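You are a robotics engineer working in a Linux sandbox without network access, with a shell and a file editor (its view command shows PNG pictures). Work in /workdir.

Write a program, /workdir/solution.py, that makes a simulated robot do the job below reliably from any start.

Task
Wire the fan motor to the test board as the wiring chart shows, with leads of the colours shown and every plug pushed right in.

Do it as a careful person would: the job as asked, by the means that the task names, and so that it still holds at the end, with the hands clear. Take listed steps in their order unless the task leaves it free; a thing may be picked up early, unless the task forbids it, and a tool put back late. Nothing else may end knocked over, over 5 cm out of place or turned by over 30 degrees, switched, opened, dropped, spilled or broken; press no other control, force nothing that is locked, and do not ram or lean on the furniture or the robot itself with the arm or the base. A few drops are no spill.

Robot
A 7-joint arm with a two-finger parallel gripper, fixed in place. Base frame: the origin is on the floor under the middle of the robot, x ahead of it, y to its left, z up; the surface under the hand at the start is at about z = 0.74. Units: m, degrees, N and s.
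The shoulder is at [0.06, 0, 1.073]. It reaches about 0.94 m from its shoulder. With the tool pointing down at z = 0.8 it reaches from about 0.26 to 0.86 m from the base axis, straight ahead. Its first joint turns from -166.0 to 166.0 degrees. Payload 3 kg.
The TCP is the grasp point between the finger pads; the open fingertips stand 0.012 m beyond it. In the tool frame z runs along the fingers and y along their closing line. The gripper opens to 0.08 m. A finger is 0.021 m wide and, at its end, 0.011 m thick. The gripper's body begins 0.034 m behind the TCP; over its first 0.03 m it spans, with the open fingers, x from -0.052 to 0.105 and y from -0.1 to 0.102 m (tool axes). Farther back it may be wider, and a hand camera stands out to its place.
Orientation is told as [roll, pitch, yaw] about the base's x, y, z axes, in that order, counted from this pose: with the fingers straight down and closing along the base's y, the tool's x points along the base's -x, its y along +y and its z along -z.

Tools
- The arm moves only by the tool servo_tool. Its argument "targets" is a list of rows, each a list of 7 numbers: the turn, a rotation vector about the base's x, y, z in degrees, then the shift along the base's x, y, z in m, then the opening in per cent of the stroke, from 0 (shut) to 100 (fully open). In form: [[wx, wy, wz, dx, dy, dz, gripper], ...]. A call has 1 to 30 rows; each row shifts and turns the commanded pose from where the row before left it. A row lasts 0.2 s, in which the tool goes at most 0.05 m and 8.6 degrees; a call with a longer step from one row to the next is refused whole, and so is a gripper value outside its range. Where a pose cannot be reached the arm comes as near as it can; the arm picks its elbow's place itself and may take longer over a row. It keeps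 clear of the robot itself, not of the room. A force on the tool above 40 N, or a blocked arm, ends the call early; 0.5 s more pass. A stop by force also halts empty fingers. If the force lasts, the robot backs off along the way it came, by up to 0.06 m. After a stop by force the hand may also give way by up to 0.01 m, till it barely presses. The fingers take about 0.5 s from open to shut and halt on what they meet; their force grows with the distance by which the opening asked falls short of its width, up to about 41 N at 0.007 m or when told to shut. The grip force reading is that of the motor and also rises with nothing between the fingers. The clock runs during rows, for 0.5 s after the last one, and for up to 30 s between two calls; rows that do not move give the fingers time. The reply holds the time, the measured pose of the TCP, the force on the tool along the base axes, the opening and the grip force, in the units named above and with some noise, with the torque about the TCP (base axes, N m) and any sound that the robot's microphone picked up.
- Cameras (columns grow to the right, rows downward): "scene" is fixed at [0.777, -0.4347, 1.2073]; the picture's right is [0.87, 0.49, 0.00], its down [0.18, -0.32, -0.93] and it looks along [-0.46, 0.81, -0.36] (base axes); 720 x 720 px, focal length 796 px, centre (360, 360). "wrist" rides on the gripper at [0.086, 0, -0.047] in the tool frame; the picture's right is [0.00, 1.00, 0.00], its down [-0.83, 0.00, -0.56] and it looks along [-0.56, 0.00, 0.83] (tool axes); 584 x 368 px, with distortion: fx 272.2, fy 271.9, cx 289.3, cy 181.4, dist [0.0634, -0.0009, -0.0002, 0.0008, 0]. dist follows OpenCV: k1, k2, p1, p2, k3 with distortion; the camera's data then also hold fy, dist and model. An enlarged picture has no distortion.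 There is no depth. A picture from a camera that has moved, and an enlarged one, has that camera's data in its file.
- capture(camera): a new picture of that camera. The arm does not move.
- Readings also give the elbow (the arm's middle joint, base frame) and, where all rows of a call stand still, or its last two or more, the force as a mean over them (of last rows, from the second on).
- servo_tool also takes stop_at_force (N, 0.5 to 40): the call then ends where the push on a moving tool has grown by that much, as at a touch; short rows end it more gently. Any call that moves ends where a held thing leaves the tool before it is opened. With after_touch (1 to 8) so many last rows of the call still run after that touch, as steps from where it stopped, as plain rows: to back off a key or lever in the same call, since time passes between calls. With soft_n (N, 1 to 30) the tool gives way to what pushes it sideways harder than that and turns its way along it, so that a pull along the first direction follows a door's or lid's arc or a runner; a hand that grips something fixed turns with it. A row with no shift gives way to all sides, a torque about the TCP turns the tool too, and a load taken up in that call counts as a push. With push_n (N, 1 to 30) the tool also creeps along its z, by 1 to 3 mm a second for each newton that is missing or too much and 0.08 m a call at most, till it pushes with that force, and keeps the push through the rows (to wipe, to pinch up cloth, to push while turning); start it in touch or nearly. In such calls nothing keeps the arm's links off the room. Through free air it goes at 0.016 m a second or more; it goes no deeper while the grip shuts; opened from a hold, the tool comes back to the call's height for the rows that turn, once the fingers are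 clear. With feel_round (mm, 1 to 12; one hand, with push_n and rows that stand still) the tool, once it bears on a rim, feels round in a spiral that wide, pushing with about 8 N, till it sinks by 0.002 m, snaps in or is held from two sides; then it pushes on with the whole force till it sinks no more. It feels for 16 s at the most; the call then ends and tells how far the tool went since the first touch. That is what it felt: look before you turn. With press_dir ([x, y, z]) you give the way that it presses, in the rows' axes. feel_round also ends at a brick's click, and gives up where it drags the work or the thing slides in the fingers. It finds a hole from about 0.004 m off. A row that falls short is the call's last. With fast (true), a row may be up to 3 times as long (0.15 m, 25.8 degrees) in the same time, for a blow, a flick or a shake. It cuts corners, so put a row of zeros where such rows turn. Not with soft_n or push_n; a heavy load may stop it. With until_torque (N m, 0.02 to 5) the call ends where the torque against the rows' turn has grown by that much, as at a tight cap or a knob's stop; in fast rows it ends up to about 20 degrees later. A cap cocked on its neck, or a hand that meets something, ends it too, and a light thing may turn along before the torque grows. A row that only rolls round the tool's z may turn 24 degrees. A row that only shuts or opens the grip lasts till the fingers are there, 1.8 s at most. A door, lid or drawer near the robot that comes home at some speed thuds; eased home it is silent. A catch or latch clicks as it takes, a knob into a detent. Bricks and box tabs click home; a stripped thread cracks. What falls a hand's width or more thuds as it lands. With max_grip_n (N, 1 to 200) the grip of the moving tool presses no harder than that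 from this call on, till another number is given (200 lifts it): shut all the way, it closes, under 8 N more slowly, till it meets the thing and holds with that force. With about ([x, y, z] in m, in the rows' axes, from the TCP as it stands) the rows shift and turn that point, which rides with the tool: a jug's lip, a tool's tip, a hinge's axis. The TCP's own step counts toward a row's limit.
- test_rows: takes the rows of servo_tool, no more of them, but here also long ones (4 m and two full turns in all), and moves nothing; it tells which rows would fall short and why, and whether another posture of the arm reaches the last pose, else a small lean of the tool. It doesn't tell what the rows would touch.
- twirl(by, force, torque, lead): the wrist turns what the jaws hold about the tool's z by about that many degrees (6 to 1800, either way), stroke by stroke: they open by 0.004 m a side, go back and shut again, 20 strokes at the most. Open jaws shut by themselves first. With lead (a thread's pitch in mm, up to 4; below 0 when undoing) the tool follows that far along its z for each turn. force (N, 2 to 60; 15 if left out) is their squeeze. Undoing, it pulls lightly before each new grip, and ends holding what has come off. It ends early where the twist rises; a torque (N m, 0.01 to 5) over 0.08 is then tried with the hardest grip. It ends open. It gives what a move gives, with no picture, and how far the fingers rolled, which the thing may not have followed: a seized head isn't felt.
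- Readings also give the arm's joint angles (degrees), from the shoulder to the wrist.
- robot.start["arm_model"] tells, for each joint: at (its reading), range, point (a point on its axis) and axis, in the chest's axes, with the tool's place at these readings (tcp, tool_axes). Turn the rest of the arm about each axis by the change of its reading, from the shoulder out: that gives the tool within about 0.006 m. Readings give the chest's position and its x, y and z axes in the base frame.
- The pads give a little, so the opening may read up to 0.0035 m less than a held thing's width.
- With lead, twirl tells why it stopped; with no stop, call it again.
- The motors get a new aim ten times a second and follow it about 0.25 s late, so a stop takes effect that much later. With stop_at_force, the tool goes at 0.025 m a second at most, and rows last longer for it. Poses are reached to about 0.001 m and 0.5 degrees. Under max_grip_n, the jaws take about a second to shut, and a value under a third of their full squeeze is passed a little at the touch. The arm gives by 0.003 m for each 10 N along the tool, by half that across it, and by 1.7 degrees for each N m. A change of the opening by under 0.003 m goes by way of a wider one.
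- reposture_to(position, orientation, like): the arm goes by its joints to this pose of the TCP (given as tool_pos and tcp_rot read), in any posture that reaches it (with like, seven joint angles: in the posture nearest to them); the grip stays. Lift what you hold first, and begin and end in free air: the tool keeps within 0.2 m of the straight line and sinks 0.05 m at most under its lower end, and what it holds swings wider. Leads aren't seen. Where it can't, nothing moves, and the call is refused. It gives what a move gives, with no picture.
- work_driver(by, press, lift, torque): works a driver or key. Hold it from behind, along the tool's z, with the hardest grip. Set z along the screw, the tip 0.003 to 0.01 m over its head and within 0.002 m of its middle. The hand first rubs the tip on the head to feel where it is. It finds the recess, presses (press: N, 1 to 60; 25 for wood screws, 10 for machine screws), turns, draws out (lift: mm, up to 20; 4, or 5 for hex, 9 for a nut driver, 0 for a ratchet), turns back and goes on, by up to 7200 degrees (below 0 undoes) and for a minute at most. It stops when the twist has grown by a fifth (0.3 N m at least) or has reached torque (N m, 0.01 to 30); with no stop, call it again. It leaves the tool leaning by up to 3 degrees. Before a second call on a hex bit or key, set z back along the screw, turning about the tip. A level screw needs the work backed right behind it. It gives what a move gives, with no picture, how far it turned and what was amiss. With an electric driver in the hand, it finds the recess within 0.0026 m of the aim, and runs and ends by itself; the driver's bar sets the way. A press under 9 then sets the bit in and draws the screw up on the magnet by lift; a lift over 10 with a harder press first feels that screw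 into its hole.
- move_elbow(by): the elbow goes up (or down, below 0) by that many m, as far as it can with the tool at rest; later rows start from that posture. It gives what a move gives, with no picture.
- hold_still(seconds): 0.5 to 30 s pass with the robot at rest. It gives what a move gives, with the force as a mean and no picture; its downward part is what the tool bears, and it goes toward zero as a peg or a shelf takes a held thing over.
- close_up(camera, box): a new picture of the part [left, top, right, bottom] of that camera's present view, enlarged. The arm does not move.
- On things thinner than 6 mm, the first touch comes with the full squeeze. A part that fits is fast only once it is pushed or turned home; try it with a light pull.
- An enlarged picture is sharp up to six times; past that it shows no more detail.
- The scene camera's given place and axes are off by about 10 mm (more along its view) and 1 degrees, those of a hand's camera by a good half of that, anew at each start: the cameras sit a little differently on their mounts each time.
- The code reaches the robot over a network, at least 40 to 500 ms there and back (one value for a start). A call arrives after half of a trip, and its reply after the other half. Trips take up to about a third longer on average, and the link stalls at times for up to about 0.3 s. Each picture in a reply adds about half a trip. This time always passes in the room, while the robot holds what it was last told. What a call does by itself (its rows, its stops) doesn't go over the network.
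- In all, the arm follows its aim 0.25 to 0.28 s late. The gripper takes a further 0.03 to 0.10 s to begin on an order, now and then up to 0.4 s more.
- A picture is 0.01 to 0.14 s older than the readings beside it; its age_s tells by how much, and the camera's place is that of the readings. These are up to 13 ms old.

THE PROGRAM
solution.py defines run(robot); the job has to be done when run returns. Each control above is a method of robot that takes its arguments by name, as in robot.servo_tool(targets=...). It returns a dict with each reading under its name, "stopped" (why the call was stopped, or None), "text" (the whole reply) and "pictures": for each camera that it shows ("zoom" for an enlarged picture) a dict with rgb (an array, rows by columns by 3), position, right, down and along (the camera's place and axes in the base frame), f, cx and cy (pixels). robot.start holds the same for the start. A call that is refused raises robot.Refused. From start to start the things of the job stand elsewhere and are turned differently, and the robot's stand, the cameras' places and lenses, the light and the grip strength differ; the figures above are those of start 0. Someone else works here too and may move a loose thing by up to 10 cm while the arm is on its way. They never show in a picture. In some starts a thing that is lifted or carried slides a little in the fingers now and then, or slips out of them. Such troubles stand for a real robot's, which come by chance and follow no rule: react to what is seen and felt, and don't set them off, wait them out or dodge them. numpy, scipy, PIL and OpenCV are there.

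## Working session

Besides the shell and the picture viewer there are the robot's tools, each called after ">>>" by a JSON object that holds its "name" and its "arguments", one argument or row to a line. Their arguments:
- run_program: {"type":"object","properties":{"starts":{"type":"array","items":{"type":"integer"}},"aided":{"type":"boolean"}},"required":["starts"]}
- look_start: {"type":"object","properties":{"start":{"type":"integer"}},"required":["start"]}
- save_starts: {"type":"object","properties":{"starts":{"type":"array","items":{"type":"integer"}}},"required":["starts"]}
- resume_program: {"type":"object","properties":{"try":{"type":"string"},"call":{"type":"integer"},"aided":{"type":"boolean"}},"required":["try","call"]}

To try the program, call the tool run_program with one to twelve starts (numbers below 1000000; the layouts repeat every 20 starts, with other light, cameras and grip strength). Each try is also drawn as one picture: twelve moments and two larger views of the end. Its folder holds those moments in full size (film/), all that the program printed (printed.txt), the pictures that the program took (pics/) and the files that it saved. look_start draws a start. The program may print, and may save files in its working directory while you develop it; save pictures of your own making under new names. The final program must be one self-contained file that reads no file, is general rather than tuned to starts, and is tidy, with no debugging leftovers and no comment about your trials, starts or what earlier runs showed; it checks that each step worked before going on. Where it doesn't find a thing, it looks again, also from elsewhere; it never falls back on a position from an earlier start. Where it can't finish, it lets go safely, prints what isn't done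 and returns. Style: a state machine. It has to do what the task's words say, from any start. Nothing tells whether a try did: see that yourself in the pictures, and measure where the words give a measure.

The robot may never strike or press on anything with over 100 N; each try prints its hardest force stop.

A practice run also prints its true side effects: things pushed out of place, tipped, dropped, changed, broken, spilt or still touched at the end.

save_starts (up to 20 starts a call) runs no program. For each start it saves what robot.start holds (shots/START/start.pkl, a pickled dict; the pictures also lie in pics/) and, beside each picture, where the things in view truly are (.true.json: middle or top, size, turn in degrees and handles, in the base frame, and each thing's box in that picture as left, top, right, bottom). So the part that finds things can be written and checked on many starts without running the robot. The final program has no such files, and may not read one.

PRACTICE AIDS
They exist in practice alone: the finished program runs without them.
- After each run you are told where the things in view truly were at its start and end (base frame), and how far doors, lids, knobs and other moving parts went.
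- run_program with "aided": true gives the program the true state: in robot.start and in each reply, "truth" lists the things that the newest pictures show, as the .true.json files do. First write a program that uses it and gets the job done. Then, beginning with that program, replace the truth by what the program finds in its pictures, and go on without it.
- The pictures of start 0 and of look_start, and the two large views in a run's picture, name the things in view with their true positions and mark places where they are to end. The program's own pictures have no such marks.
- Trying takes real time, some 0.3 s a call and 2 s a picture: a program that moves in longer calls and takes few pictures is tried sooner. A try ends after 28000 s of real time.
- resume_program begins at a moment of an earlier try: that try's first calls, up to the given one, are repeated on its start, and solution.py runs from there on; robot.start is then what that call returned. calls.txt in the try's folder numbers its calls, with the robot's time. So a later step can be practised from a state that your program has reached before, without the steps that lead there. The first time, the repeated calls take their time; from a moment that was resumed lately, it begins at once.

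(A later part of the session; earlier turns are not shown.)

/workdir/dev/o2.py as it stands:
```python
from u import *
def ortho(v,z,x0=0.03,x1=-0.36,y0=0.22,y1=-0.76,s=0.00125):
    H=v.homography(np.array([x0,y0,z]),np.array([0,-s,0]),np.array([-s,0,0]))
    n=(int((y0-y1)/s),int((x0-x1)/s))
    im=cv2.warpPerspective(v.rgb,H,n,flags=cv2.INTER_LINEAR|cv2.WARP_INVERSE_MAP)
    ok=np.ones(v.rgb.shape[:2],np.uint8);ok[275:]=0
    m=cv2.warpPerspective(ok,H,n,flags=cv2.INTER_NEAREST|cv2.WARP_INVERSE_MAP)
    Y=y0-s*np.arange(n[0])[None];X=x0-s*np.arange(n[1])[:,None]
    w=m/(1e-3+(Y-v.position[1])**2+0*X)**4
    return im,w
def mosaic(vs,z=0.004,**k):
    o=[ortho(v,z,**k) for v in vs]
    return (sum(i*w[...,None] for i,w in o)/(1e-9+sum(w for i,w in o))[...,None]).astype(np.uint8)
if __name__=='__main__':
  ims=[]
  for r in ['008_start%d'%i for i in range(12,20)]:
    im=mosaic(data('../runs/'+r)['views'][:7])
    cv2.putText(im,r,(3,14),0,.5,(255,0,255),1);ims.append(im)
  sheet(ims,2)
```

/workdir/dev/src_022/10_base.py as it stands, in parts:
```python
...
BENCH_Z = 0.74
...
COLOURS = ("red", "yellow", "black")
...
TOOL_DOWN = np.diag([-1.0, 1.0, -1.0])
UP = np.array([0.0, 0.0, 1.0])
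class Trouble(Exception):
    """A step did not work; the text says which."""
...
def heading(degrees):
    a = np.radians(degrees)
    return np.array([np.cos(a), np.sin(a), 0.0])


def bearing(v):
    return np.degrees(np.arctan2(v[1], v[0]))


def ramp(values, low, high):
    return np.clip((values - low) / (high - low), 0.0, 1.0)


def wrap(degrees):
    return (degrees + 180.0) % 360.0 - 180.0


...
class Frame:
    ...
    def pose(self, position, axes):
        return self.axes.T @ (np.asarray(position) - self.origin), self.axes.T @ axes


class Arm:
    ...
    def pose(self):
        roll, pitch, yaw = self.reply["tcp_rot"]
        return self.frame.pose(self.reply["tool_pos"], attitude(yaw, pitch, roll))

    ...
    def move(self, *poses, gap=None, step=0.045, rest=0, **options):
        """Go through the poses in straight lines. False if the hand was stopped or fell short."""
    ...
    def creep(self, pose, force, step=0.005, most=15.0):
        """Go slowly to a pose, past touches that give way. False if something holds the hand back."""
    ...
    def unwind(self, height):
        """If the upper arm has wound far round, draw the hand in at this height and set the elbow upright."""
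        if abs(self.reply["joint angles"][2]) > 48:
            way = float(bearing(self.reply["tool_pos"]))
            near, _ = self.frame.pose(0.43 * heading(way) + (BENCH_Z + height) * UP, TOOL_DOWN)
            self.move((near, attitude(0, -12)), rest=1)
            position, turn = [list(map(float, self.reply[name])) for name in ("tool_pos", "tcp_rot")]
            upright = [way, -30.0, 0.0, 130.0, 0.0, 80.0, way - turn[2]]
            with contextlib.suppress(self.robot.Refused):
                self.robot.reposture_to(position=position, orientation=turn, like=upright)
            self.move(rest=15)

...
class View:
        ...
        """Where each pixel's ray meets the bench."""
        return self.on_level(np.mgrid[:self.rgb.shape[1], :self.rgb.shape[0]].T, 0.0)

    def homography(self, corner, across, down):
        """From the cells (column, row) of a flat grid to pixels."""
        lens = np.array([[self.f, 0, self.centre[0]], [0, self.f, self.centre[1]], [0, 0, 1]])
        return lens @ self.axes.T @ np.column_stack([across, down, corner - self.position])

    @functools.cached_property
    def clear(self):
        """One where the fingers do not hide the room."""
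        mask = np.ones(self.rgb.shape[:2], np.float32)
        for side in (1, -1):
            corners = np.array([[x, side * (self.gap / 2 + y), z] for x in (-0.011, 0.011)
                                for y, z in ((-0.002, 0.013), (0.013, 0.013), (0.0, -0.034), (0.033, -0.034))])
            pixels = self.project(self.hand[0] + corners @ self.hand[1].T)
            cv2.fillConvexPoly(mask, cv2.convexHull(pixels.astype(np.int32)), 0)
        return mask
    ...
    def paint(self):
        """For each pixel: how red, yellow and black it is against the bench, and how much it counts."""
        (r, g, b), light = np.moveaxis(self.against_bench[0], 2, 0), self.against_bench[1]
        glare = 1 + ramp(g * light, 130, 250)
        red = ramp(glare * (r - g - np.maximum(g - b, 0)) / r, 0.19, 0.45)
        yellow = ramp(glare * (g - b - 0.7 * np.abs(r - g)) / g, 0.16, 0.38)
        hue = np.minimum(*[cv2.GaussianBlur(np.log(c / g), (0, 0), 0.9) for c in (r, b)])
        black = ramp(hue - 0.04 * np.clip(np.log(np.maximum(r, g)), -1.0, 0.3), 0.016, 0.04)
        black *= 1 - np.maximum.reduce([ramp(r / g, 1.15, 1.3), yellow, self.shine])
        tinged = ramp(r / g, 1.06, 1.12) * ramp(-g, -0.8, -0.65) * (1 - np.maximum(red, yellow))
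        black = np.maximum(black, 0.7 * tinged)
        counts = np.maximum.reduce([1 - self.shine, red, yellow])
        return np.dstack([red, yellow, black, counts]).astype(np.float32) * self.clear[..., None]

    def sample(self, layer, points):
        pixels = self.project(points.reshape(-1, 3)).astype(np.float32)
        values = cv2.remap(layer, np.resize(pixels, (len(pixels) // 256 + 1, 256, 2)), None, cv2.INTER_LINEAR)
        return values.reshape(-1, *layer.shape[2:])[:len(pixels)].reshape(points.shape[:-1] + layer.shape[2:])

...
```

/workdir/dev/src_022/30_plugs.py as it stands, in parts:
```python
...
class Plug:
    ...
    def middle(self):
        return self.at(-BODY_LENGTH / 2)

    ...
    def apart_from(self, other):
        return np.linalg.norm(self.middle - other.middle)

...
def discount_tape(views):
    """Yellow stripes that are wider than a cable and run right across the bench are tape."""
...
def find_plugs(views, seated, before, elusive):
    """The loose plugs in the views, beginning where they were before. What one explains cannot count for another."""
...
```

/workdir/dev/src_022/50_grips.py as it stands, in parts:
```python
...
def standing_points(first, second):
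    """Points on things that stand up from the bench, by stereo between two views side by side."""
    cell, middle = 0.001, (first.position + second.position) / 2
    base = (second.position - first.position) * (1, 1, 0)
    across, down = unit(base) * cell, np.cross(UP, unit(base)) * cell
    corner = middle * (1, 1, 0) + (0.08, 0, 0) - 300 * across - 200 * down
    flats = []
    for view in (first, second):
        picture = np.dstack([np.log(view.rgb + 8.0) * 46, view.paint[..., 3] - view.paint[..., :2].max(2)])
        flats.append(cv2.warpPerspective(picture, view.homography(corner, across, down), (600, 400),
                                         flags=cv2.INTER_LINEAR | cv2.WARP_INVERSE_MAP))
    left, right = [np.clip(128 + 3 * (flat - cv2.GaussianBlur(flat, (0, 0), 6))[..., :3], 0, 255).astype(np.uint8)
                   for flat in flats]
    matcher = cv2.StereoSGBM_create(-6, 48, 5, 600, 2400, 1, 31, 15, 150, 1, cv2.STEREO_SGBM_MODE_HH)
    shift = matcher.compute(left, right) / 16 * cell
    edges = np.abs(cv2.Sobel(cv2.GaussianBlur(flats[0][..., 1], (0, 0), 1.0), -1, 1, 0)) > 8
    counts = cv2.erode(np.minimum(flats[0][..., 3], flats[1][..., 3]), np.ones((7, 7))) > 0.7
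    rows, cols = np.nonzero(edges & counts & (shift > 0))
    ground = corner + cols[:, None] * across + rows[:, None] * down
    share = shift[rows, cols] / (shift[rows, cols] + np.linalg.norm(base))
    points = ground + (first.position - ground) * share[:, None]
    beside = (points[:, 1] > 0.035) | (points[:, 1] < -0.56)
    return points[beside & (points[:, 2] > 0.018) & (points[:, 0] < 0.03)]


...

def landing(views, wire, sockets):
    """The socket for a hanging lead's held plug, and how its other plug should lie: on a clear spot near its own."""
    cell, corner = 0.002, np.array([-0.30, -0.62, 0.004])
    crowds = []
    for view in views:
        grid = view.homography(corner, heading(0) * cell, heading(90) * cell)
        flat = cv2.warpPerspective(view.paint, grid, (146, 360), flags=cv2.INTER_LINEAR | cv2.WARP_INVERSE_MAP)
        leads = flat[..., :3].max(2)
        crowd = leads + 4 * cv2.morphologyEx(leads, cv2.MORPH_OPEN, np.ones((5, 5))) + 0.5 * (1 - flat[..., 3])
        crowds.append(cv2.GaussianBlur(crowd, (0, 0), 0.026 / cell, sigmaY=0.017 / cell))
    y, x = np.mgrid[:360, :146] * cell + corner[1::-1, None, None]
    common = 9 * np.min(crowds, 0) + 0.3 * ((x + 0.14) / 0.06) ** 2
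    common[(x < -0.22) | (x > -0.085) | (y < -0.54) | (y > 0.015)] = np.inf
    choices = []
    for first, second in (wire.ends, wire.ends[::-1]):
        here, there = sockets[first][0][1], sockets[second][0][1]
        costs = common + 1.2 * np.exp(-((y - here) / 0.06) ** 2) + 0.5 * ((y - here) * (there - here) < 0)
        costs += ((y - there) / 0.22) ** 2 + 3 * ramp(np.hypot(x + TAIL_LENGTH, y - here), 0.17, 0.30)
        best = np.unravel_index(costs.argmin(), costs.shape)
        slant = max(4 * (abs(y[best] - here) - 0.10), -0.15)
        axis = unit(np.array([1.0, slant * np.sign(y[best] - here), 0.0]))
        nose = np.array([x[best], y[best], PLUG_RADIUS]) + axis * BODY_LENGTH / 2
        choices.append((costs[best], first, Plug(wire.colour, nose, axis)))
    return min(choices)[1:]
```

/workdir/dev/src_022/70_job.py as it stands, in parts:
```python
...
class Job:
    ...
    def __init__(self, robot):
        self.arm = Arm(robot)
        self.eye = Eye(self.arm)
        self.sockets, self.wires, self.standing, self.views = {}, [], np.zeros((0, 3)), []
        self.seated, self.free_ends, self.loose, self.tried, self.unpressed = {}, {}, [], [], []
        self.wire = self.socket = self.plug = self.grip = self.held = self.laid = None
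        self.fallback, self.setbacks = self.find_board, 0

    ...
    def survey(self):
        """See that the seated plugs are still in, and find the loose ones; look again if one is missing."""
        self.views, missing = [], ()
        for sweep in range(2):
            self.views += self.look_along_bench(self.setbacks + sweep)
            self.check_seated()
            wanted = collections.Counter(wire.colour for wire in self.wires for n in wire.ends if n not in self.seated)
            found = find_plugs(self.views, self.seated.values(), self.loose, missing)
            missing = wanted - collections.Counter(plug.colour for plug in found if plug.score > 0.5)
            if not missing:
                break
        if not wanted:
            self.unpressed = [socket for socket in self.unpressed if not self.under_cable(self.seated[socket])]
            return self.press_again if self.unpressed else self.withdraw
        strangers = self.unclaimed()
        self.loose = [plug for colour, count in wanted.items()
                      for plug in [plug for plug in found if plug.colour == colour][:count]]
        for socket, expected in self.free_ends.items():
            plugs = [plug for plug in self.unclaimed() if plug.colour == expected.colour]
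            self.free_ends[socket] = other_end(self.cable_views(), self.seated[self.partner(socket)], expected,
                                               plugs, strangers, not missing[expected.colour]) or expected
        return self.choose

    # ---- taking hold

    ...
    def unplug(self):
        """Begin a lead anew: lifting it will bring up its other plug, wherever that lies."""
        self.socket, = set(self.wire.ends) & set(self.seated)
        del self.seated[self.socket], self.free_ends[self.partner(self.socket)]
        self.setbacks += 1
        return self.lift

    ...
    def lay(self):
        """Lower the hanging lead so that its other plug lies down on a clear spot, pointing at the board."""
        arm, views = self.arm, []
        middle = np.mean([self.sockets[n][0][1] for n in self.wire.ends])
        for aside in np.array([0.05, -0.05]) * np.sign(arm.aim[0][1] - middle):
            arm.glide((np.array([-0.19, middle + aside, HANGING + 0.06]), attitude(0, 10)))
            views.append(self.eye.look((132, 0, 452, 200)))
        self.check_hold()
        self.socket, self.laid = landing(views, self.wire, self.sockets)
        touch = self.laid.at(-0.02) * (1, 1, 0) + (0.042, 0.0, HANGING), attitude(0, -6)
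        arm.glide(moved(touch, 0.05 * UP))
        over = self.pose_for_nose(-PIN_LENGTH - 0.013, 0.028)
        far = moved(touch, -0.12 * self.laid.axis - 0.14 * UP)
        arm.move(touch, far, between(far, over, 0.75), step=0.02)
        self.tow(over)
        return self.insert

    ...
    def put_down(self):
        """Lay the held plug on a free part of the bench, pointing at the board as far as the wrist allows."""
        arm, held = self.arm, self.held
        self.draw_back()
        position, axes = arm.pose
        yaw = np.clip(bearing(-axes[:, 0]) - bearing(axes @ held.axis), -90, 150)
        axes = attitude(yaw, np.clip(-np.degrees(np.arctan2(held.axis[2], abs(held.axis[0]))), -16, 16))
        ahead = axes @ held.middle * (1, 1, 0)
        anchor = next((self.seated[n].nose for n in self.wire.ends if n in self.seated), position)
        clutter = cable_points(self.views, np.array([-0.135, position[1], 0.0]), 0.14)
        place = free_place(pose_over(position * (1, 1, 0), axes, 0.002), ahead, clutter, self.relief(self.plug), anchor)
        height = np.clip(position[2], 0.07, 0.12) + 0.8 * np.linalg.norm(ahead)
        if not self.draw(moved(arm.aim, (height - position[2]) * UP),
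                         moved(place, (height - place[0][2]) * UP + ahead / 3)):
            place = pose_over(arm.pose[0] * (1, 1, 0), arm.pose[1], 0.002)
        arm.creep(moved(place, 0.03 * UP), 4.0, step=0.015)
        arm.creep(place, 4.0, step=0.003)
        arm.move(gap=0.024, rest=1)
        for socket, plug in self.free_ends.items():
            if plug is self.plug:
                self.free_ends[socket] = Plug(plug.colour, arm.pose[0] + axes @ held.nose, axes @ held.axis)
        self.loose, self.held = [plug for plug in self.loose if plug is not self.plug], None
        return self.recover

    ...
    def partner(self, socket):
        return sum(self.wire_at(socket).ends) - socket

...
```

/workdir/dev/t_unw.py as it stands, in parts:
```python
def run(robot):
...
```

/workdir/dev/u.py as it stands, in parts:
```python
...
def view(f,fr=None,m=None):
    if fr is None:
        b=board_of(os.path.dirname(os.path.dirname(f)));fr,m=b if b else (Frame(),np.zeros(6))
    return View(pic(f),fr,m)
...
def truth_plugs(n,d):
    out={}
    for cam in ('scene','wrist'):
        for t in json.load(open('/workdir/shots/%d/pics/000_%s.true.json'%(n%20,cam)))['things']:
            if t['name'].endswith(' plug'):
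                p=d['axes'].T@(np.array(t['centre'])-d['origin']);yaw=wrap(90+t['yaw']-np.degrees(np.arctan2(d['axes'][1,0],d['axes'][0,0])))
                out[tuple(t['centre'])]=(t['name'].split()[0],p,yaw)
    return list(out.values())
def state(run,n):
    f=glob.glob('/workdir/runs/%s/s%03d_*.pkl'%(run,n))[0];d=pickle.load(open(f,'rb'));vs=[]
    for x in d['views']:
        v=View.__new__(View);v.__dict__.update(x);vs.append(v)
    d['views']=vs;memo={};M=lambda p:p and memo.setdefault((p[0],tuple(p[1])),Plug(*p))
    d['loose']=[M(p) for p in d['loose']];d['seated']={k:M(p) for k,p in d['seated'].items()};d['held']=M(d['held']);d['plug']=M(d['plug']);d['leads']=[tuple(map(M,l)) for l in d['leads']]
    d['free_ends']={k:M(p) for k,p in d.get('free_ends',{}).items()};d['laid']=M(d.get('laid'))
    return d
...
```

View /workdir/v/a.png

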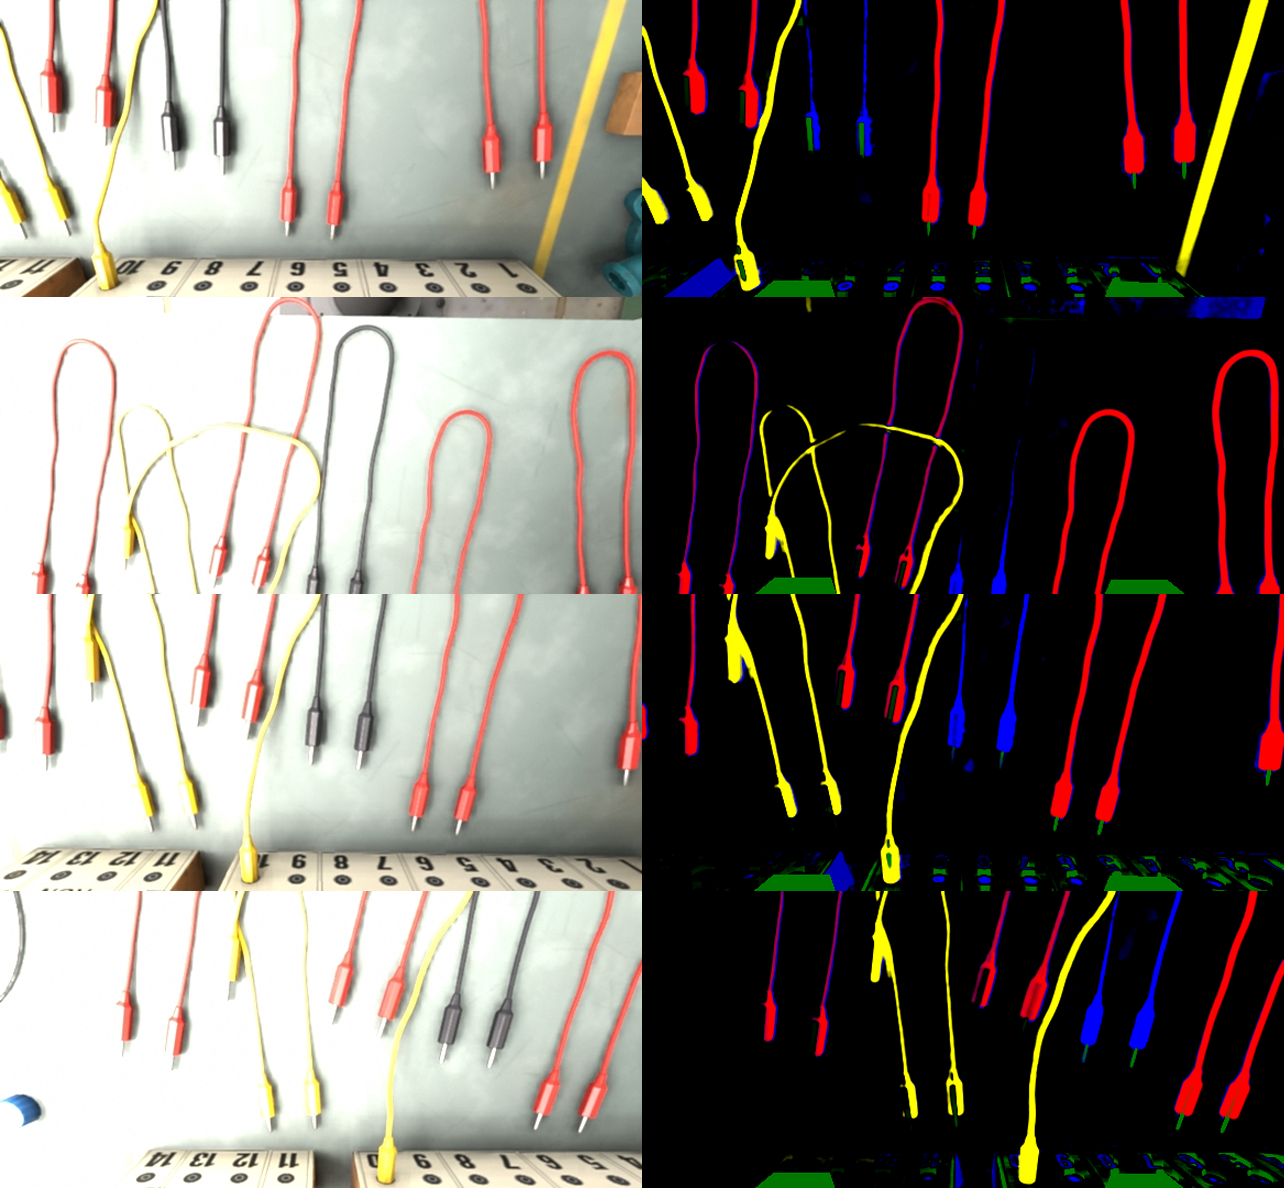

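```bash
cd /workdir; python3 - <<'E'
s=open('src/10_base.py').read()
s=s.replace('''        counts = np.maximum.reduce([1 - self.shine, red, yellow])
''','''        counts = np.maximum.reduce([(1 - self.shine) * (1 - 0.88 * self.dazzle()), red, yellow, black])
''')
s=s.replace('''    @functools.cached_property
    def paint(self):''','''    def dazzle(self):
        """One where glare burns the picture out, and with it the colour of the leads."""
        return ramp(cv2.GaussianBlur(ramp(self.rgb.min(2).astype(np.float32), 225, 250), (0, 0), 5), 0.15, 0.45)

    @functools.cached_property
    def paint(self):''')
s=s.replace('''        """If the upper arm has wound far round, draw the hand in at this height and set the elbow upright."""
        if abs(self.reply["joint angles"][2]) > 48:
            way = float(bearing(self.reply["tool_pos"]))
            near, _ = self.frame.pose(0.43 * heading(way) + (BENCH_Z + height) * UP, TOOL_DOWN)
''','''        """While the upper arm is wound far round, draw the hand in at this height and set the elbow upright."""
        for reach in (0.43, 0.52):
            if abs(self.reply["joint angles"][2]) <= 48:
                return
            way = float(bearing(self.reply["tool_pos"]))
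            near, _ = self.frame.pose(reach * heading(way) + (BENCH_Z + height) * UP, TOOL_DOWN)
''')
open('src/10_base.py','w').write(s)
E
cat > dev/bg.py <<'E'
from o2 import *
def show(run,n,tr=True):
    d=state(run,n); vs=d['views']
    for v in vs:
        for k in ('paint','shine','against_bench','clear'): v.__dict__.pop(k,None)
    out=[]
    for part in ([vs[:7],vs[7:],vs] if len(vs)>7 else [vs]):
        part=[copy.copy(v) for v in part]
        for v in part: v.__dict__.pop('paint',None)
        for i in range(0,len(part),7): discount_tape(part[i:i+7])
        found=find_plugs(part,d['seated'].values(),[],COLOURS if len(part)>7 else ())
        T=truth_plugs(int(run.split('start')[1]),d)
        s=''
        for p in sorted(found,key=lambda p:p.middle[1]):
            t=min(T,key=lambda t:np.linalg.norm(t[1]-p.middle)); e=(p.middle-t[1])*1000
            s+=' %s%.2f'%(p.colour[0],p.score)+('[%.0f,%.0f,%.0f;%.0f]'%(*e,wrap(bearing(p.axis)-t[2])) if np.linalg.norm(e)<10 else '(%d,%d,%d;%d)'%(*(p.middle*1000),bearing(p.axis)))
        print(run,n,len(part),len(found),s,flush=True)
if __name__=='__main__':
    show('022_start175',4);show('022_start175',14);show('021_start174',4)
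E
cd dev; python3 bg.py
```

```text
022_start175 4 7 14  r0.50(-115,-539,6;-16) r0.64(-104,-501,6;-16) y0.68(-49,-431,6;3) y0.71(-53,-391,6;4) r0.72[-3,2,-1;-0] r0.51[-3,2,-1;-0] b0.57[-4,1,1;-0] b0.80[-4,1,-1;0] r0.83[-3,1,-1;0] r0.85[-4,1,-1;0] y0.87[-4,-0,-1;0] y0.85[-3,-0,-1;-0] r0.85[-4,-0,-1;0] r0.87[-4,-0,-1;0]
022_start175 4 7 14  r0.62(-115,-539,6;-17) r0.68(-115,-508,23;-11) y0.55(-50,-431,6;3) y0.57(-53,-391,6;4) r0.66[-3,2,-1;-0] r0.76[-3,1,-1;-0] b0.76[-3,1,-1;-0] b0.70[-4,2,-1;1] r0.81[-4,1,-1;-0] r0.84[-4,0,-1;-0] y0.86[-4,-0,-1;0] y0.88[-3,-0,-1;0] r0.83[-3,-0,-1;0] r0.82[-4,-0,-1;0]
022_start175 4 14 14  r0.57(-115,-539,6;-16) r0.69(-104,-501,6;-16) y0.66(-50,-431,6;3) y0.65(-53,-391,6;4) r0.62[-3,2,-1;-1] r0.64[-3,2,-1;-0] b0.76[-3,1,-1;0] b0.72[-4,2,-1;0] r0.85[-4,1,-1;-0] r0.88[-4,1,-1;0] y0.89[-4,-0,-1;0] y0.88[-3,-0,-1;0] r0.83[-4,-0,-1;0] r0.86[-4,-0,-1;0]
022_start175 14 7 13  r0.54(-115,-539,6;-16) r0.66(-104,-501,6;-16) y0.62(-161,-451,6;-14) y0.67(-49,-431,6;4) y0.64(-53,-391,6;4) r0.68[-3,2,-1;-0] r0.54[-3,2,-1;0] b0.59[-3,1,-1;-1] b0.80[-4,1,-1;0] r0.86[-3,1,-1;0] r0.85[-3,1,-1;0] r0.84[-3,-0,-1;0] r0.87[-3,-0,-1;-0]
022_start175 14 7 13  r0.66(-115,-539,6;-16) r0.67(-104,-501,6;-16) y0.60(-161,-451,6;-14) y0.54(-50,-430,6;4) y0.51(-53,-390,6;4) r0.70[-3,2,-1;0] r0.79[-3,2,-1;-0] b0.78[-3,1,-1;0] b0.72[-4,2,-1;0] r0.80[-3,1,-1;0] r0.84[-4,0,-1;0] r0.83[-3,-0,-1;0] r0.82[-3,-0,-1;0]
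022_start175 14 14 13  r0.61(-115,-539,6;-16) r0.76(-104,-501,6;-16) y0.57(-161,-451,6;-14) y0.66(-49,-431,6;3) y0.61(-53,-390,6;4) r0.63[-3,2,-1;-0] r0.70[-3,2,-1;-0] b0.79[-3,1,-1;0] b0.71[-4,1,-1;0] r0.85[-3,1,-1;-0] r0.84[-4,1,-1;0] r0.84[-3,-0,-1;0] r0.87[-3,-0,-1;0]
021_start174 4 7 14  r0.50(-81,-551,6;-9) r0.70(-74,-513,6;-10) y0.68(-147,-441,6;6) y0.85(-151,-401,6;5) r0.87[-4,1,-1;0] r0.87[-5,0,-1;0] b0.73[-5,-0,-1;1] b0.83[-4,-0,-1;-0] r0.89[-5,1,-1;0] r0.90[-4,1,-1;0] y0.87[-4,-1,-1;0] y0.86[-5,-2,-1;0] r0.81[-5,-1,-1;-0] r0.79[-4,-2,-1;-1]
```

```bash
cd /workdir; python3 - <<'E'
s=open('src/10_base.py').read()
s=s.replace('''(0, 0), 5), 0.15, 0.45)''','''(0, 0), 9), 0.2, 0.45)''')
open('src/10_base.py','w').write(s)
s=open('src/50_grips.py').read()
s=s.replace('''view.paint[..., 3] - view.paint[..., :2].max(2)])''','''view.clear - view.shine - view.paint[..., :2].max(2)])''')
s=s.replace('''def landing(views, wire, sockets):''','''def landing(views, wire, sockets, shunned):''')
s=s.replace('''        flat = cv2.warpPerspective(view.paint, grid, (146, 360), flags=cv2.INTER_LINEAR | cv2.WARP_INVERSE_MAP)
        leads = flat[..., :3].max(2)
        crowd = leads + 4 * cv2.morphologyEx(leads, cv2.MORPH_OPEN, np.ones((5, 5))) + 0.5 * (1 - flat[..., 3])
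''','''        leads, seen = [cv2.warpPerspective(layer, grid, (146, 360), flags=cv2.INTER_LINEAR | cv2.WARP_INVERSE_MAP)
                       for layer in (view.paint[..., :3].max(2), view.clear - view.shine)]
        crowd = leads + 4 * cv2.morphologyEx(leads, cv2.MORPH_OPEN, np.ones((5, 5))) + 0.5 * (1 - seen)
''')
s=s.replace('''    common[(x < -0.22)''','''    common += sum(np.exp(-(np.hypot(x - spot[0], y - spot[1]) / 0.045) ** 2) for spot in shunned)
    common[(x < -0.22)''')
open('src/50_grips.py','w').write(s)
s=open('src/70_job.py').read()
s=s.replace('''        self.seated, self.free_ends, self.loose, self.tried, self.unpressed = {}, {}, [], [], []
''','''        self.seated, self.free_ends, self.loose, self.tried, self.shunned, self.unpressed = {}, {}, [], [], [], []
''')
s=s.replace('''        return self.choose

    # ---- taking hold''','''        return self.choose if self.setbacks <= self.MOST_SETBACKS else self.withdraw

    # ---- taking hold''')
s=s.replace('''        """Begin a lead anew: lifting it will bring up its other plug, wherever that lies."""
        self.socket, = set(self.wire.ends) & set(self.seated)
        del self.seated[self.socket], self.free_ends[self.partner(self.socket)]
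        self.setbacks += 1
''','''        """Begin a lead anew: lifting it will bring up its other plug, to be laid somewhere else this time."""
        self.socket, = set(self.wire.ends) & set(self.seated)
        del self.seated[self.socket]
        self.shunned.append(self.free_ends.pop(self.partner(self.socket)).middle)
        self.setbacks += 1
''')
s=s.replace("landing(views, self.wire, self.sockets)","landing(views, self.wire, self.sockets, self.shunned)")
s=s.replace('''        arm.creep(place, 4.0, step=0.003)
        arm.move(gap=0.024, rest=1)
''','''        arm.creep(place, 4.0, step=0.003)
        if arm.pose[0][2] > 0.12:
            arm.unwind(0.38)
            raise Trouble("the hand could not get down to the bench")
        arm.move(gap=0.024, rest=1)
''')
open('src/70_job.py','w').write(s)
E
cd dev; python3 bg.py; cd ..;  dev/lg.sh 022_start178 150 176 260
```

```text
022_start175 4 7 14  r0.49(-115,-539,6;-15) r0.64(-104,-501,6;-16) y0.66(-49,-431,6;3) y0.69(-53,-391,6;4) r0.74[-3,2,-1;-0] r0.49[-3,2,-1;0] b0.58[-3,1,-1;-1] b0.80[-4,1,-1;-0] r0.81[-3,1,-1;0] r0.84[-4,1,-1;0] y0.87[-4,-0,-1;0] y0.85[-3,-0,-1;-0] r0.85[-4,-0,-1;0] r0.87[-4,-0,-1;0]
022_start175 4 7 14  r0.62(-115,-539,6;-16) r0.68(-115,-508,23;-11) y0.51(-49,-431,6;3) y0.55(-53,-391,6;4) r0.69[-3,2,-1;0] r0.77[-3,1,-1;-0] b0.75[-3,1,-1;-0] b0.68[-4,2,-1;1] r0.80[-4,1,-1;-0] r0.84[-4,0,-1;-0] y0.86[-4,-0,-1;0] y0.88[-3,-0,-1;0] r0.83[-3,-0,-1;0] r0.82[-4,-0,-1;0]
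022_start175 4 14 14  r0.56(-115,-539,6;-16) r0.69(-104,-501,6;-16) y0.65(-49,-431,6;3) y0.62(-53,-391,6;4) r0.66[-3,2,-1;-0] r0.65[-3,2,-1;-0] b0.76[-3,1,-1;0] b0.70[-4,2,-1;0] r0.85[-4,1,-1;-0] r0.88[-4,1,-1;0] y0.88[-4,-0,-1;0] y0.88[-3,-0,-1;-0] r0.83[-4,-0,-1;0] r0.86[-4,-0,-1;0]
022_start175 14 7 13  r0.53(-115,-539,6;-15) r0.66(-104,-501,6;-16) y0.62(-161,-451,6;-14) y0.63(-49,-431,6;4) y0.58(-53,-390,6;4) r0.71[-3,2,-1;0] r0.54[-3,2,-1;0] b0.61[-3,1,-1;-1] b0.79[-4,1,-1;0] r0.85[-3,1,-1;0] r0.85[-3,1,-1;0] r0.84[-3,-0,-1;0] r0.87[-3,-0,-1;-0]
022_start175 14 7 13  r0.66(-115,-539,6;-16) r0.65(-104,-500,6;-16) y0.57(-161,-451,6;-14) y0.52(-49,-430,6;4) y0.49(-53,-390,6;4) r0.71[-3,2,-1;0] r0.80[-3,2,-1;-0] b0.79[-3,1,-1;1] b0.72[-4,2,-1;0] r0.79[-3,1,-1;0] r0.84[-4,0,-1;0] r0.83[-3,-0,-1;0] r0.82[-3,-0,-1;0]
022_start175 14 14 13  r0.60(-115,-539,6;-16) r0.75(-104,-501,6;-16) y0.55(-161,-451,6;-14) y0.65(-49,-430,6;3) y0.59(-53,-390,6;4) r0.67[-3,2,-1;-0] r0.72[-3,2,-1;-0] b0.81[-3,1,-1;-1] b0.71[-4,1,-1;0] r0.85[-3,1,-1;-0] r0.84[-4,1,-1;0] r0.84[-3,-0,-1;0] r0.87[-3,-0,-1;0]
021_start174 4 7 14  r0.50(-81,-551,6;-9) r0.70(-74,-513,6;-10) y0.68(-147,-441,6;6) y0.85(-151,-401,6;5) r0.87[-4,1,-1;0] r0.87[-5,0,-1;0] b0.73[-5,-0,-1;1] b0.83[-4,-0,-1;-0] r0.89[-5,1,-1;0] r0.90[-4,1,-1;0] y0.87[-4,-1,-1;0] y0.86[-5,-2,-1;0] r0.81[-5,-1,-1;-0] r0.79[-4,-2,-1;-1]
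== 150 insert t=1477 real=1621
 t1479 p [-50. -186.6 52.8] aim-p [0.4 1.6 1.2] [-0.1 -6.1 0.2] F [0.8 -0.1 0.5] op 0.0107 41.1 
 t1480 p [-45.8 -185.5 52.9] aim-p [1.1 0.5 1.1] [-0.1 -6.1 0.2] F [-0.8 -0.6 -0.5] op 0.0107 41.4 
 t1481 p [-39.6 -185.7 54.5] aim-p [1.1 1.1 0.6] [-0.1 -6.1 0.2] F [0.5 0.4 -0.9] op 0.0107 41.0 
 t1483 p [-23.7 -184. 54.1] aim-p [0. -0.1 0.7] [0. -6. 0.1] F [2.1 2.1 0.1] op 0.0107 40.7 STOP 5
!! depth -0.006069471997849738 
== 151 push_home t=1483 real=1631
 t1484 p [-23.8 -184.1 54. ] aim-p [0.1 0.1 0.1] [-0. -6.1 0.1] F [0.1 2.1 1.2] op 0.0107 41.1 
 t1486 p [-18.5 -184.3 54.1] aim-p [-0. 0.2 0. ] [0. -5.9 0.3] F [-3.8 3.7 3.1] op 0.0107 40.8 snap STOP 7
!! depth -0.0009234871356731096 snap
== 152 release t=1486 real=1634
 t1488 p [-18.5 -184.3 54.1] aim-p [0. 0. 0.] [0. -5.9 0.3] F [-3.4 2.9 3.3] op 0.0107 41.3 
 t1490 p [-18.5 -184.3 54.1] aim-p [0. 0. 0.] [0. -5.9 0.3] F [0.1 0.2 -0.1] op 0.0216 0.0 
 t1491 p [-30.8 -184.5 102.4] aim-p [0.2 0.2 1.7] [-0. -6. 0.3] F [-0.1 0.6 -0.3] op 0.0216 0.0 
== 153 survey t=1491 real=1637
 y0.79(-130,-203,8;-5) y0.76(-118,-186,6;8)
== 154 choose t=1510 real=1654
 yellow [-119. -186. 6.] yaw 9 -> (9, 14) cost 4.58 gap 0.024 [0. -11. 9.] [-110.2 -184.9 18. ] entry [-2. -0. 11.] lay aside 2.7
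== 155 approach t=1510 real=1659
 t1519 p [-114.4 -186.2 106.2] aim-p [2. 1. -1.2] [-0.1 -11.1 8.9] F [0.1 0.5 0.3] op 0.0797 0.1 
== 156 reach t=1519 real=1663
 t1521 p [-114.7 -186. 78.3] aim-p [2.4 0.8 -0.3] [0. -10.9 8.8] F [-0. -0. -0.2] op 0.0 32.0 
 t1524 p [-109.6 -185.3 26.8] aim-p [-0.3 0.8 1.7] [0. -10.9 8.8] F [0.6 0.3 1. ] op 0.0 32.0 
 t1525 p [-109.6 -185.3 26.8] aim-p [-0.3 0.8 1.7] [0. -10.9 8.8] F [0.2 -0.2 -0.3] op 0.024 0.0 
 t1526 p [-111.7 -185.5 26.5] aim-p [-0.1 1. 2. ] [0. -10.9 8.8] F [-0.8 -0. 0.1] op 0.024 0.1 
 t1529 p [-109.8 -182.6 20.6] aim-p [-0.7 -1.3 -0.2] [-0.1 -10.9 8.8] F [-0.3 -0.3 0.8] op 0.024 0.0 STOP 8
 t1530 p [-110. -183.6 20.7] aim-p [-0.3 -0.3 -0.8] [-0.1 -10.9 8.8] F [-0. 1.1 1.8] op 0.0239 0.0 
!! Setback: the fingers did not get down round the lead.
 t1531 p [-110.1 -183.7 21. ] aim-p [0.1 0.1 -0.3] [-0.1 -10.9 8.8] F [-0.2 0.1 1.2] op 0.0239 0.0 
 t1533 p [-110.7 -184.1 60.5] aim-p [0.6 0.5 -0.5] [0. -10.9 8.8] F [0.1 -0.2 0.1] op 0.0239 0.1 
 t1534 p [-111. -185. 60.4] aim-p [0.4 0.9 0.1] [0. -10.9 8.8] F [-0.4 -0. -0.1] op 0.0239 0.0 
 t1537 p [-111. -183.9 108.9] aim-p [0.3 -0.1 1.1] [0. -10.9 8.8] F [-0.6 0.3 -0.5] op 0.0239 0.1 
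== 157 survey t=1537 real=1682
 y0.84(-117,-187,6;9) y0.78(-130,-202,9;-5)
== 158 choose t=1554 real=1695
 yellow [-131. -203. 9.] yaw -5 -> (9, 14) cost 3.55 gap 0.027 [0. -4. 3.] [-138.9 -202.3 18.5] entry [-10. -0. 14.] plug in 0.7
== 159 approach t=1554 real=1697
 t1563 p [-149.8 -204.5 104.2] aim-p [1. 1.7 0.8] [-0.1 -4.2 2.6] F [0.2 0.9 0. ] op 0.0802 0.1 
== 160 reach t=1563 real=1701
 t1564 p [-152.5 -204.5 78.3] aim-p [3.6 1.8 -0.3] [-0.1 -4.1 2.6] F [-0. 0.4 -0. ] op 0.0 21.2 
 t1567 p [-145.7 -199.9 30.3] aim-p [0.4 -1. 1.4] [-0.1 -4.1 2.6] F [-0.6 0.8 0.2] op 0.0 21.3 
 t1568 p [-140.3 -201.8 31.9] aim-p [0.8 -1.5 1.5] [-0.1 -4.1 2.6] F [0.1 0. 0.2] op 0.0 21.3 
 t1569 p [-140.4 -201.9 32. ] aim-p [0.9 -1.4 1.4] [-0.1 -4.1 2.6] F [-0.2 0.1 -0.1] op 0.0268 0.0 
 t1572 p [-139.9 -201.2 23.6] aim-p [1.5 -2.3 0.2] [-0.1 -4.1 2.6] F [-0.7 0.4 0.9] op 0.0268 0.1 STOP 11
 t1574 p [-138.7 -201.8 23.7] aim-p [0.2 -1.8 0.1] [-0.1 -4.1 2.6] F [0.4 -0.3 1.4] op 0.0268 0.0 STOP 3
!! Setback: the fingers did not get down round the lead.
 t1575 p [-139.3 -200.3 23.4] aim-p [0.6 -1.5 0.3] [-0.1 -4.1 2.6] F [0.5 0.9 1.7] op 0.0271 0.7 
 t1577 p [-139.8 -201.1 58.6] aim-p [1.1 -0.7 1.4] [-0.1 -4.1 2.6] F [0.2 0.8 -0.2] op 0.0269 0.0 
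 t1578 p [-141.5 -199.5 57.3] aim-p [1.7 -1.6 1.3] [-0.1 -4.1 2.6] F [-0.4 0.2 0.2] op 0.0269 0.1 
 t1581 p [-140.4 -199.4 109.2] aim-p [0.6 -1.7 0.8] [-0.1 -4.1 2.6] F [-0.3 -0.6 -0.7] op 0.0269 0.1 
== 161 survey t=1581 real=1714
 y0.80(-130,-203,9;-4) y0.71(-117,-188,6;9)
== 162 choose t=1599 real=1729
 yellow [-131. -203. 10.] yaw -4 -> (9, 14) cost 4.84 gap 0.024 [0. -6. 12.] [-134.3 -203. 18.6] entry [-1. -0. 13.] plug in 1.6
== 163 approach t=1599 real=1732
 t1607 p [-137.5 -201.9 102.8] aim-p [1.9 -1.4 2.2] [0.1 -5.9 11.8] F [-0.2 0.7 0.4] op 0.0801 0.0 
== 164 reach t=1607 real=1735
 t1609 p [-136.8 -200.4 75.6] aim-p [1.2 -3. 2.4] [0.1 -5.9 11.7] F [0.2 -0.2 -0.4] op 0.0 21.6 
 t1611 p [-134.9 -201.7 34.7] aim-p [0.4 -4.6 -0.2] [0.1 -5.9 11.7] F [0.4 -0.7 0.2] op 0.0 20.4 
 t1612 p [-135.1 -201.7 34.7] aim-p [0.6 -4.6 -0.2] [0.1 -5.9 11.7] F [0. 0. -0.2] op 0.024 0.2 
 t1614 p [-135.6 -203.7 34.7] aim-p [0.7 -3.7 -0.2] [0.1 -5.9 11.7] F [-0.5 0.2 -0.5] op 0.024 0.0 
 t1616 p [-134.6 -203.1 24.6] aim-p [0.6 -3.9 -0.1] [0.1 -5.9 11.7] F [-1.5 -0.9 0.2] op 0.024 0.0 STOP 11
 t1618 p [-134.5 -204.2 24. ] aim-p [0.5 -2.8 -0.1] [0.1 -5.9 11.7] F [-0.3 0.8 0.6] op 0.024 0.1 STOP 4
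!! Setback: the fingers did not get down round the lead.
 t1619 p [-135.6 -200. 23.5] aim-p [1.1 -4.2 0.5] [0.1 -5.9 11.7] F [-0.4 -0.5 0.3] op 0.024 0.1 
 t1621 p [-134.6 -201.8 60.9] aim-p [0.1 -2.4 -0.9] [0.1 -5.9 11.7] F [-0.1 1.5 -0.1] op 0.024 0.1 
 t1622 p [-134.7 -199.4 60.8] aim-p [0.1 -2.5 0.1] [0.1 -5.9 11.7] F [-0.4 0.1 -0.5] op 0.024 0.0 
 t1625 p [-133.7 -199. 110.1] aim-p [-1. -2.8 -0.1] [0.1 -5.9 11.7] F [0.3 -0.8 0. ] op 0.024 0.1 
== 165 survey t=1625 real=1748
 y0.84(-116,-188,6;9) y0.72(-131,-203,10;-6)
== 166 choose t=1643 real=1762
 yellow [-131. -203. 10.] yaw -6 -> (9, 14) cost 5.65 gap 0.024 [0. -8. -6.] [-134.9 -203.1 19.1] entry [-11. 1. 13.] plug in 3.2
== 167 approach t=1643 real=1765
 t1652 p [-146.9 -197.3 102.3] aim-p [1.2 -4.7 2.7] [-0.2 -7.7 -6.4] F [-0.1 0.8 0.2] op 0.0798 0.1 
== 168 reach t=1652 real=1769
 t1653 p [-146.7 -198.2 75.9] aim-p [1.1 -3.7 2.1] [-0.2 -7.4 -6.1] F [0.3 -0.3 0. ] op 0.0 31.9 
 t1656 p [-144.8 -201.9 35.2] aim-p [0.2 -3.7 -0.6] [-0.2 -7.4 -6.1] F [0.8 0.1 -0.2] op 0.0 31.4 
 t1657 p [-136.3 -202.5 31.3] aim-p [-0.2 -4. 0.7] [-0.2 -7.4 -6.1] F [0.1 0.3 0.6] op 0.0 32.3 
 t1658 p [-136.3 -202.5 31.4] aim-p [-0.2 -4. 0.6] [-0.2 -7.4 -6.1] F [0. 0.1 0.3] op 0.024 0.1 
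 t1661 p [-136.4 -202.9 24.7] aim-p [0.7 -3.9 0.3] [-0.2 -7.4 -6.1] F [-0.7 -0.1 0.8] op 0.024 0.1 STOP 10
 t1662 p [-136.2 -204.1 24.4] aim-p [0.5 -2.8 0.2] [-0.2 -7.4 -6.1] F [-0.8 -0.5 1.1] op 0.024 0.1 STOP 4
!! Setback: the fingers did not get down round the lead.
 t1663 p [-136.1 -199.9 24.2] aim-p [-0.1 -4.2 0.2] [-0.2 -7.4 -6.1] F [-0.2 0.5 1.7] op 0.024 0.3 
 t1666 p [-135.7 -201.3 58.6] aim-p [-0.5 -2.8 1.4] [-0.2 -7.4 -6.1] F [1. 0.8 0.2] op 0.024 0.1 
 t1667 p [-135.6 -198. 58.3] aim-p [-0.1 -3.3 0.3] [-0.2 -7.4 -6.1] F [0.8 0.6 -0.1] op 0.024 0.0 
 t1670 p [-136.1 -198. 109.4] aim-p [0.4 -3.3 0.6] [-0.2 -7.4 -6.1] F [1.1 -0.5 -0.1] op 0.024 0.1 
== 169 survey t=1670 real=1783
!! # SHORT
 angles: [44.5, 30.0, 29.9, 100.5, -8.9, 66.1, 32.1] elbow: [0.1895, 0.1849, 1.3122] joints allow a turn about the tool's z of: [90.0, -270.0] chest position: [0.0001, 0.0, 1.0731] chest axes: [[1.0, 0.0, 0.0], [0.0, 1.0, 0.0], [0.0, 0.0, 1.0]]
 t1673 p [-89.2 67.1 191.6] aim-p [0. 0. 0.] [-0.2 14.2 0. ] F [-0. 0.6 0.3] op 0.0804 0.0 
!! # SHORT
 gles: [26.4, 18.0, 24.3, 115.4, -6.6, 61.9, 9.2] elbow: [0.1977, 0.1032, 1.3496] joints allow a turn about the tool's z of: [110.0, -250.0] chest position: [0.0001, 0.0, 1.0731] chest axes: [[1.0, 0.0, 0.0], [0.0, 1.0, 0.0], [0.0, 0.0, 1.0]]
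 t1678 p [-88.4 -166.9 195.8] aim-p [0. 0. 0.] [0.2 13.6 0. ] F [0.7 -0.2 0.2] op 0.0804 0.1 
!! # SHORT
 : [15.2, 21.9, 15.6, 109.1, -10.6, 64.0, -8.8] elbow: [0.239, 0.0709, 1.3365] joints allow a turn about the tool's z of: [130.0, -230.0] chest position: [0.0001, 0.0, 1.0731] chest axes: [[1.0, 0.0, 0.0], [0.0, 1.0, 0.0], [0.0, 0.0, 1.0]]
 t1682 p [-83. -375.1 191. ] aim-p [0. 0. 0.] [-0.2 14.2 0. ] F [0.7 -0.3 0.4] op 0.0804 0.1 
 y0.83(-115,-188,6;9) y0.75(-130,-203,10;-6)
== 170 choose t=1687 real=1798
 yellow [-115. -188. 6.] yaw 9 -> (9, 14) cost 5.09 gap 0.017 [0. -11. 9.] [-106.2 -186.9 15.3] entry [-3. -0. 13.] lay aside 4.300000000000001
== 171 approach t=1687 real=1802
 t1697 p [-112.9 -190.6 103.3] aim-p [4.1 3.3 1.7] [0.1 -11.1 9.2] F [0.1 0.4 0.2] op 0.0804 0.0 
== 172 reach t=1697 real=1805
 t1698 p [-111.9 -189.7 78.7] aim-p [3.1 2.3 -0.7] [0.3 -10.9 9.1] F [0.2 0.3 -0.3] op 0.0001 31.9 
 t1701 p [-108.8 -186.6 29.5] aim-p [3. 1.6 -1.4] [0.3 -10.8 9.1] F [0.1 -0.5 0.2] op 0.0001 31.6 
 t1702 p [-108.8 -186.2 28.5] aim-p [3.1 1.2 -0.4] [0.3 -10.9 9.1] F [0. 0. -0.] op 0.017 0.0 
 t1706 p [-106.9 -186.8 19.9] aim-p [2.7 1.4 0.5] [0.3 -10.8 9.1] F [-0.4 -0. 1.4] op 0.017 0.0 STOP 13
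 t1707 p [-107.1 -186.8 19.7] aim-p [3. 1.3 0.5] [0.2 -10.8 9.1] F [-0.7 -1. 1.9] op 0.017 0.1 STOP 4
!! Setback: the fingers did not get down round the lead.
 t1708 p [-110.3 -187.8 19.3] aim-p [3.2 1.1 0.4] [0.2 -10.9 9.2] F [0.3 -0.1 1.9] op 0.017 0.0 
 t1711 p [-109.7 -189.6 59.3] aim-p [2.5 2.8 0.7] [0.3 -10.8 9.1] F [-0.1 1.1 -0.5] op 0.017 0.0 
 t1712 p [-112.5 -191.6 59.3] aim-p [2.8 2. 0. ] [0.3 -10.9 9.1] F [-0.6 0.1 0.1] op 0.017 0.0 
 t1715 p [-111.9 -190.9 109.5] aim-p [2.2 1.3 0.5] [0.3 -10.9 9.1] F [-0.4 0.1 -0.3] op 0.017 0.0 
== 173 survey t=1715 real=1822
 y0.78(-133,-202,9;-5) y0.71(-115,-188,6;9)
== 174 choose t=1732 real=1836
 yellow [-134. -203. 9.] yaw -5 -> (9, 14) cost 5.94 gap 0.016 [0. -6. -12.] [-174.8 -198.2 18.5] entry [-1. 0. 14.] lay aside 3.18
== 175 approach t=1732 real=1841
 t1744 p [-181.1 -199.4 106.4] aim-p [4.9 1.5 -1.4] [0.1 -6. -12.2] F [-0.1 0.5 -0.2] op 0.0798 0.0 
== 176 reach t=1744 real=1845
 t1745 p [-179.7 -198.5 79.6] aim-p [3.5 0.7 -1.6] [0.1 -5.9 -12.3] F [0.7 0.2 -0.1] op 0.0 31.9 
 t1748 p [-176.6 -199.2 29.5] aim-p [3.9 2. 0.9] [0.1 -5.9 -12.3] F [0.1 -0.5 1.2] op 0.0 32.1 
 t1749 p [-175.9 -199.4 29.6] aim-p [3.1 2.2 0.8] [0.1 -5.9 -12.3] F [0. -0.1 -0.2] op 0.0159 0.1 
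 t1750 p [-176.6 -197.5 29.3] aim-p [3.7 1.3 1.1] [0.1 -6. -12.3] F [0.2 0.5 0.4] op 0.0159 0.1 
 t1753 p [-174.2 -197.9 17.8] aim-p [3.1 1. 1.7] [0.1 -5.9 -12.3] F [-0.1 -0.1 -0.6] op 0.0159 0.0 
```

```bash
cd /workdir; dev/r <<'E'
from o2 import *
import random
random.seed(1)
fs=sorted(glob.glob('/workdir/runs/02[12]_*/s*_survey.pkl')); fs=[f for f in fs if '175' not in f.split('/')[-2]]
for f in random.sample(fs,24):
    run=f.split('/')[-2]; n=int(f.split('/')[-1][1:4]); d=state(run,n); vs=d['views']
    if not d['loose'] or len(d['seated'])==14: continue
    for i in range(0,len(vs),7): discount_tape(vs[i:i+7])
    found=find_plugs(vs,d['seated'].values(),[],())
    e=[min((p.apart_from(q),q.score-p.score) for q in found) for p in d['loose']]
    print(run,n,len(d['loose']),len(found),'max shift %.1f'%(1000*max(x[0] for x in e)),'dscore %.3f'%np.mean([x[1] for x in e]),flush=True)
E
```

```text
021_start165 14 13 13 max shift 0.1 dscore -0.000
022_start179 71 7 7 max shift 0.0 dscore 0.000
022_start206 90 5 5 max shift 0.0 dscore 0.000
022_start189 61 8 8 max shift 0.2 dscore -0.002
021_start171 128 2 2 max shift 0.0 dscore 0.000
021_start164 109 3 3 max shift 0.0 dscore 0.000
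022_start178 14 13 13 max shift 0.0 dscore -0.000
022_start189 42 10 10 max shift 1.2 dscore -0.002
022_start176 113 3 3 max shift 0.0 dscore -0.000
022_start177 61 8 8 max shift 0.1 dscore -0.000
022_start181 118 2 2 max shift 0.1 dscore 0.000
021_start186 61 8 8 max shift 0.7 dscore -0.000
022_start206 23 12 12 max shift 0.1 dscore 0.000
021_start170 71 7 7 max shift 0.0 dscore -0.000
022_start177 134 1 1 max shift 0.0 dscore 0.000
021_start161 134 1 1 max shift 0.0 dscore 0.000
021_start186 104 4 4 max shift 0.0 dscore 0.000
022_start176 27 12 12 max shift 0.2 dscore 0.003
022_start180 90 5 5 max shift 0.3 dscore -0.001
022_start189 52 9 9 max shift 1.5 dscore -0.004
022_start189 71 7 7 max shift 0.3 dscore -0.000
021_start161 14 13 13 max shift 0.1 dscore 0.001
```

>>> {"name": "save_starts", "arguments": {
  "starts": [175,174,1000,1001,1002,1003,1004,1005,1006,1007,1008,1009,1010,1011,1012,1013,1014,1015,1016,1017]
}}

```text
shots/175: start.pkl, pics/000_scene.true.json, pics/000_wrist.true.json
shots/174: start.pkl, pics/000_scene.true.json, pics/000_wrist.true.json
shots/1000: start.pkl, pics/000_scene.true.json, pics/000_wrist.true.json
shots/1001: start.pkl, pics/000_scene.true.json, pics/000_wrist.true.json
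shots/1002: start.pkl, pics/000_scene.true.json, pics/000_wrist.true.json
shots/1003: start.pkl, pics/000_scene.true.json, pics/000_wrist.true.json
shots/1004: start.pkl, pics/000_scene.true.json, pics/000_wrist.true.json
shots/1005: start.pkl, pics/000_scene.true.json, pics/000_wrist.true.json
shots/1006: start.pkl, pics/000_scene.true.json, pics/000_wrist.true.json
shots/1007: start.pkl, pics/000_scene.true.json, pics/000_wrist.true.json
shots/1008: start.pkl, pics/000_scene.true.json, pics/000_wrist.true.json
shots/1009: start.pkl, pics/000_scene.true.json, pics/000_wrist.true.json
shots/1010: start.pkl, pics/000_scene.true.json, pics/000_wrist.true.json
shots/1011: start.pkl, pics/000_scene.true.json, pics/000_wrist.true.json
shots/1012: start.pkl, pics/000_scene.true.json, pics/000_wrist.true.json
shots/1013: start.pkl, pics/000_scene.true.json, pics/000_wrist.true.json
shots/1014: start.pkl, pics/000_scene.true.json, pics/000_wrist.true.json
shots/1015: start.pkl, pics/000_scene.true.json, pics/000_wrist.true.json
shots/1016: start.pkl, pics/000_scene.true.json, pics/000_wrist.true.json
shots/1017: start.pkl, pics/000_scene.true.json, pics/000_wrist.true.json
```

>>> {"name": "save_starts", "arguments": {
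  "starts": [1018,1019,1020,1021,1022,1023,1024,1025,1026,1027,1028,1029,1030,1031,1032,1033,1034,1035,1036,1037]
}}

```text
shots/1018: start.pkl, pics/000_scene.true.json, pics/000_wrist.true.json
shots/1019: start.pkl, pics/000_scene.true.json, pics/000_wrist.true.json
shots/1020: start.pkl, pics/000_scene.true.json, pics/000_wrist.true.json
shots/1021: start.pkl, pics/000_scene.true.json, pics/000_wrist.true.json
shots/1022: start.pkl, pics/000_scene.true.json, pics/000_wrist.true.json
shots/1023: start.pkl, pics/000_scene.true.json, pics/000_wrist.true.json
shots/1024: start.pkl, pics/000_scene.true.json, pics/000_wrist.true.json
shots/1025: start.pkl, pics/000_scene.true.json, pics/000_wrist.true.json
shots/1026: start.pkl, pics/000_scene.true.json, pics/000_wrist.true.json
shots/1027: start.pkl, pics/000_scene.true.json, pics/000_wrist.true.json
shots/1028: start.pkl, pics/000_scene.true.json, pics/000_wrist.true.json
shots/1029: start.pkl, pics/000_scene.true.json, pics/000_wrist.true.json
shots/1030: start.pkl, pics/000_scene.true.json, pics/000_wrist.true.json
shots/1031: start.pkl, pics/000_scene.true.json, pics/000_wrist.true.json
shots/1032: start.pkl, pics/000_scene.true.json, pics/000_wrist.true.json
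shots/1033: start.pkl, pics/000_scene.true.json, pics/000_wrist.true.json
shots/1034: start.pkl, pics/000_scene.true.json, pics/000_wrist.true.json
shots/1035: start.pkl, pics/000_scene.true.json, pics/000_wrist.true.json
shots/1036: start.pkl, pics/000_scene.true.json, pics/000_wrist.true.json
shots/1037: start.pkl, pics/000_scene.true.json, pics/000_wrist.true.json
```

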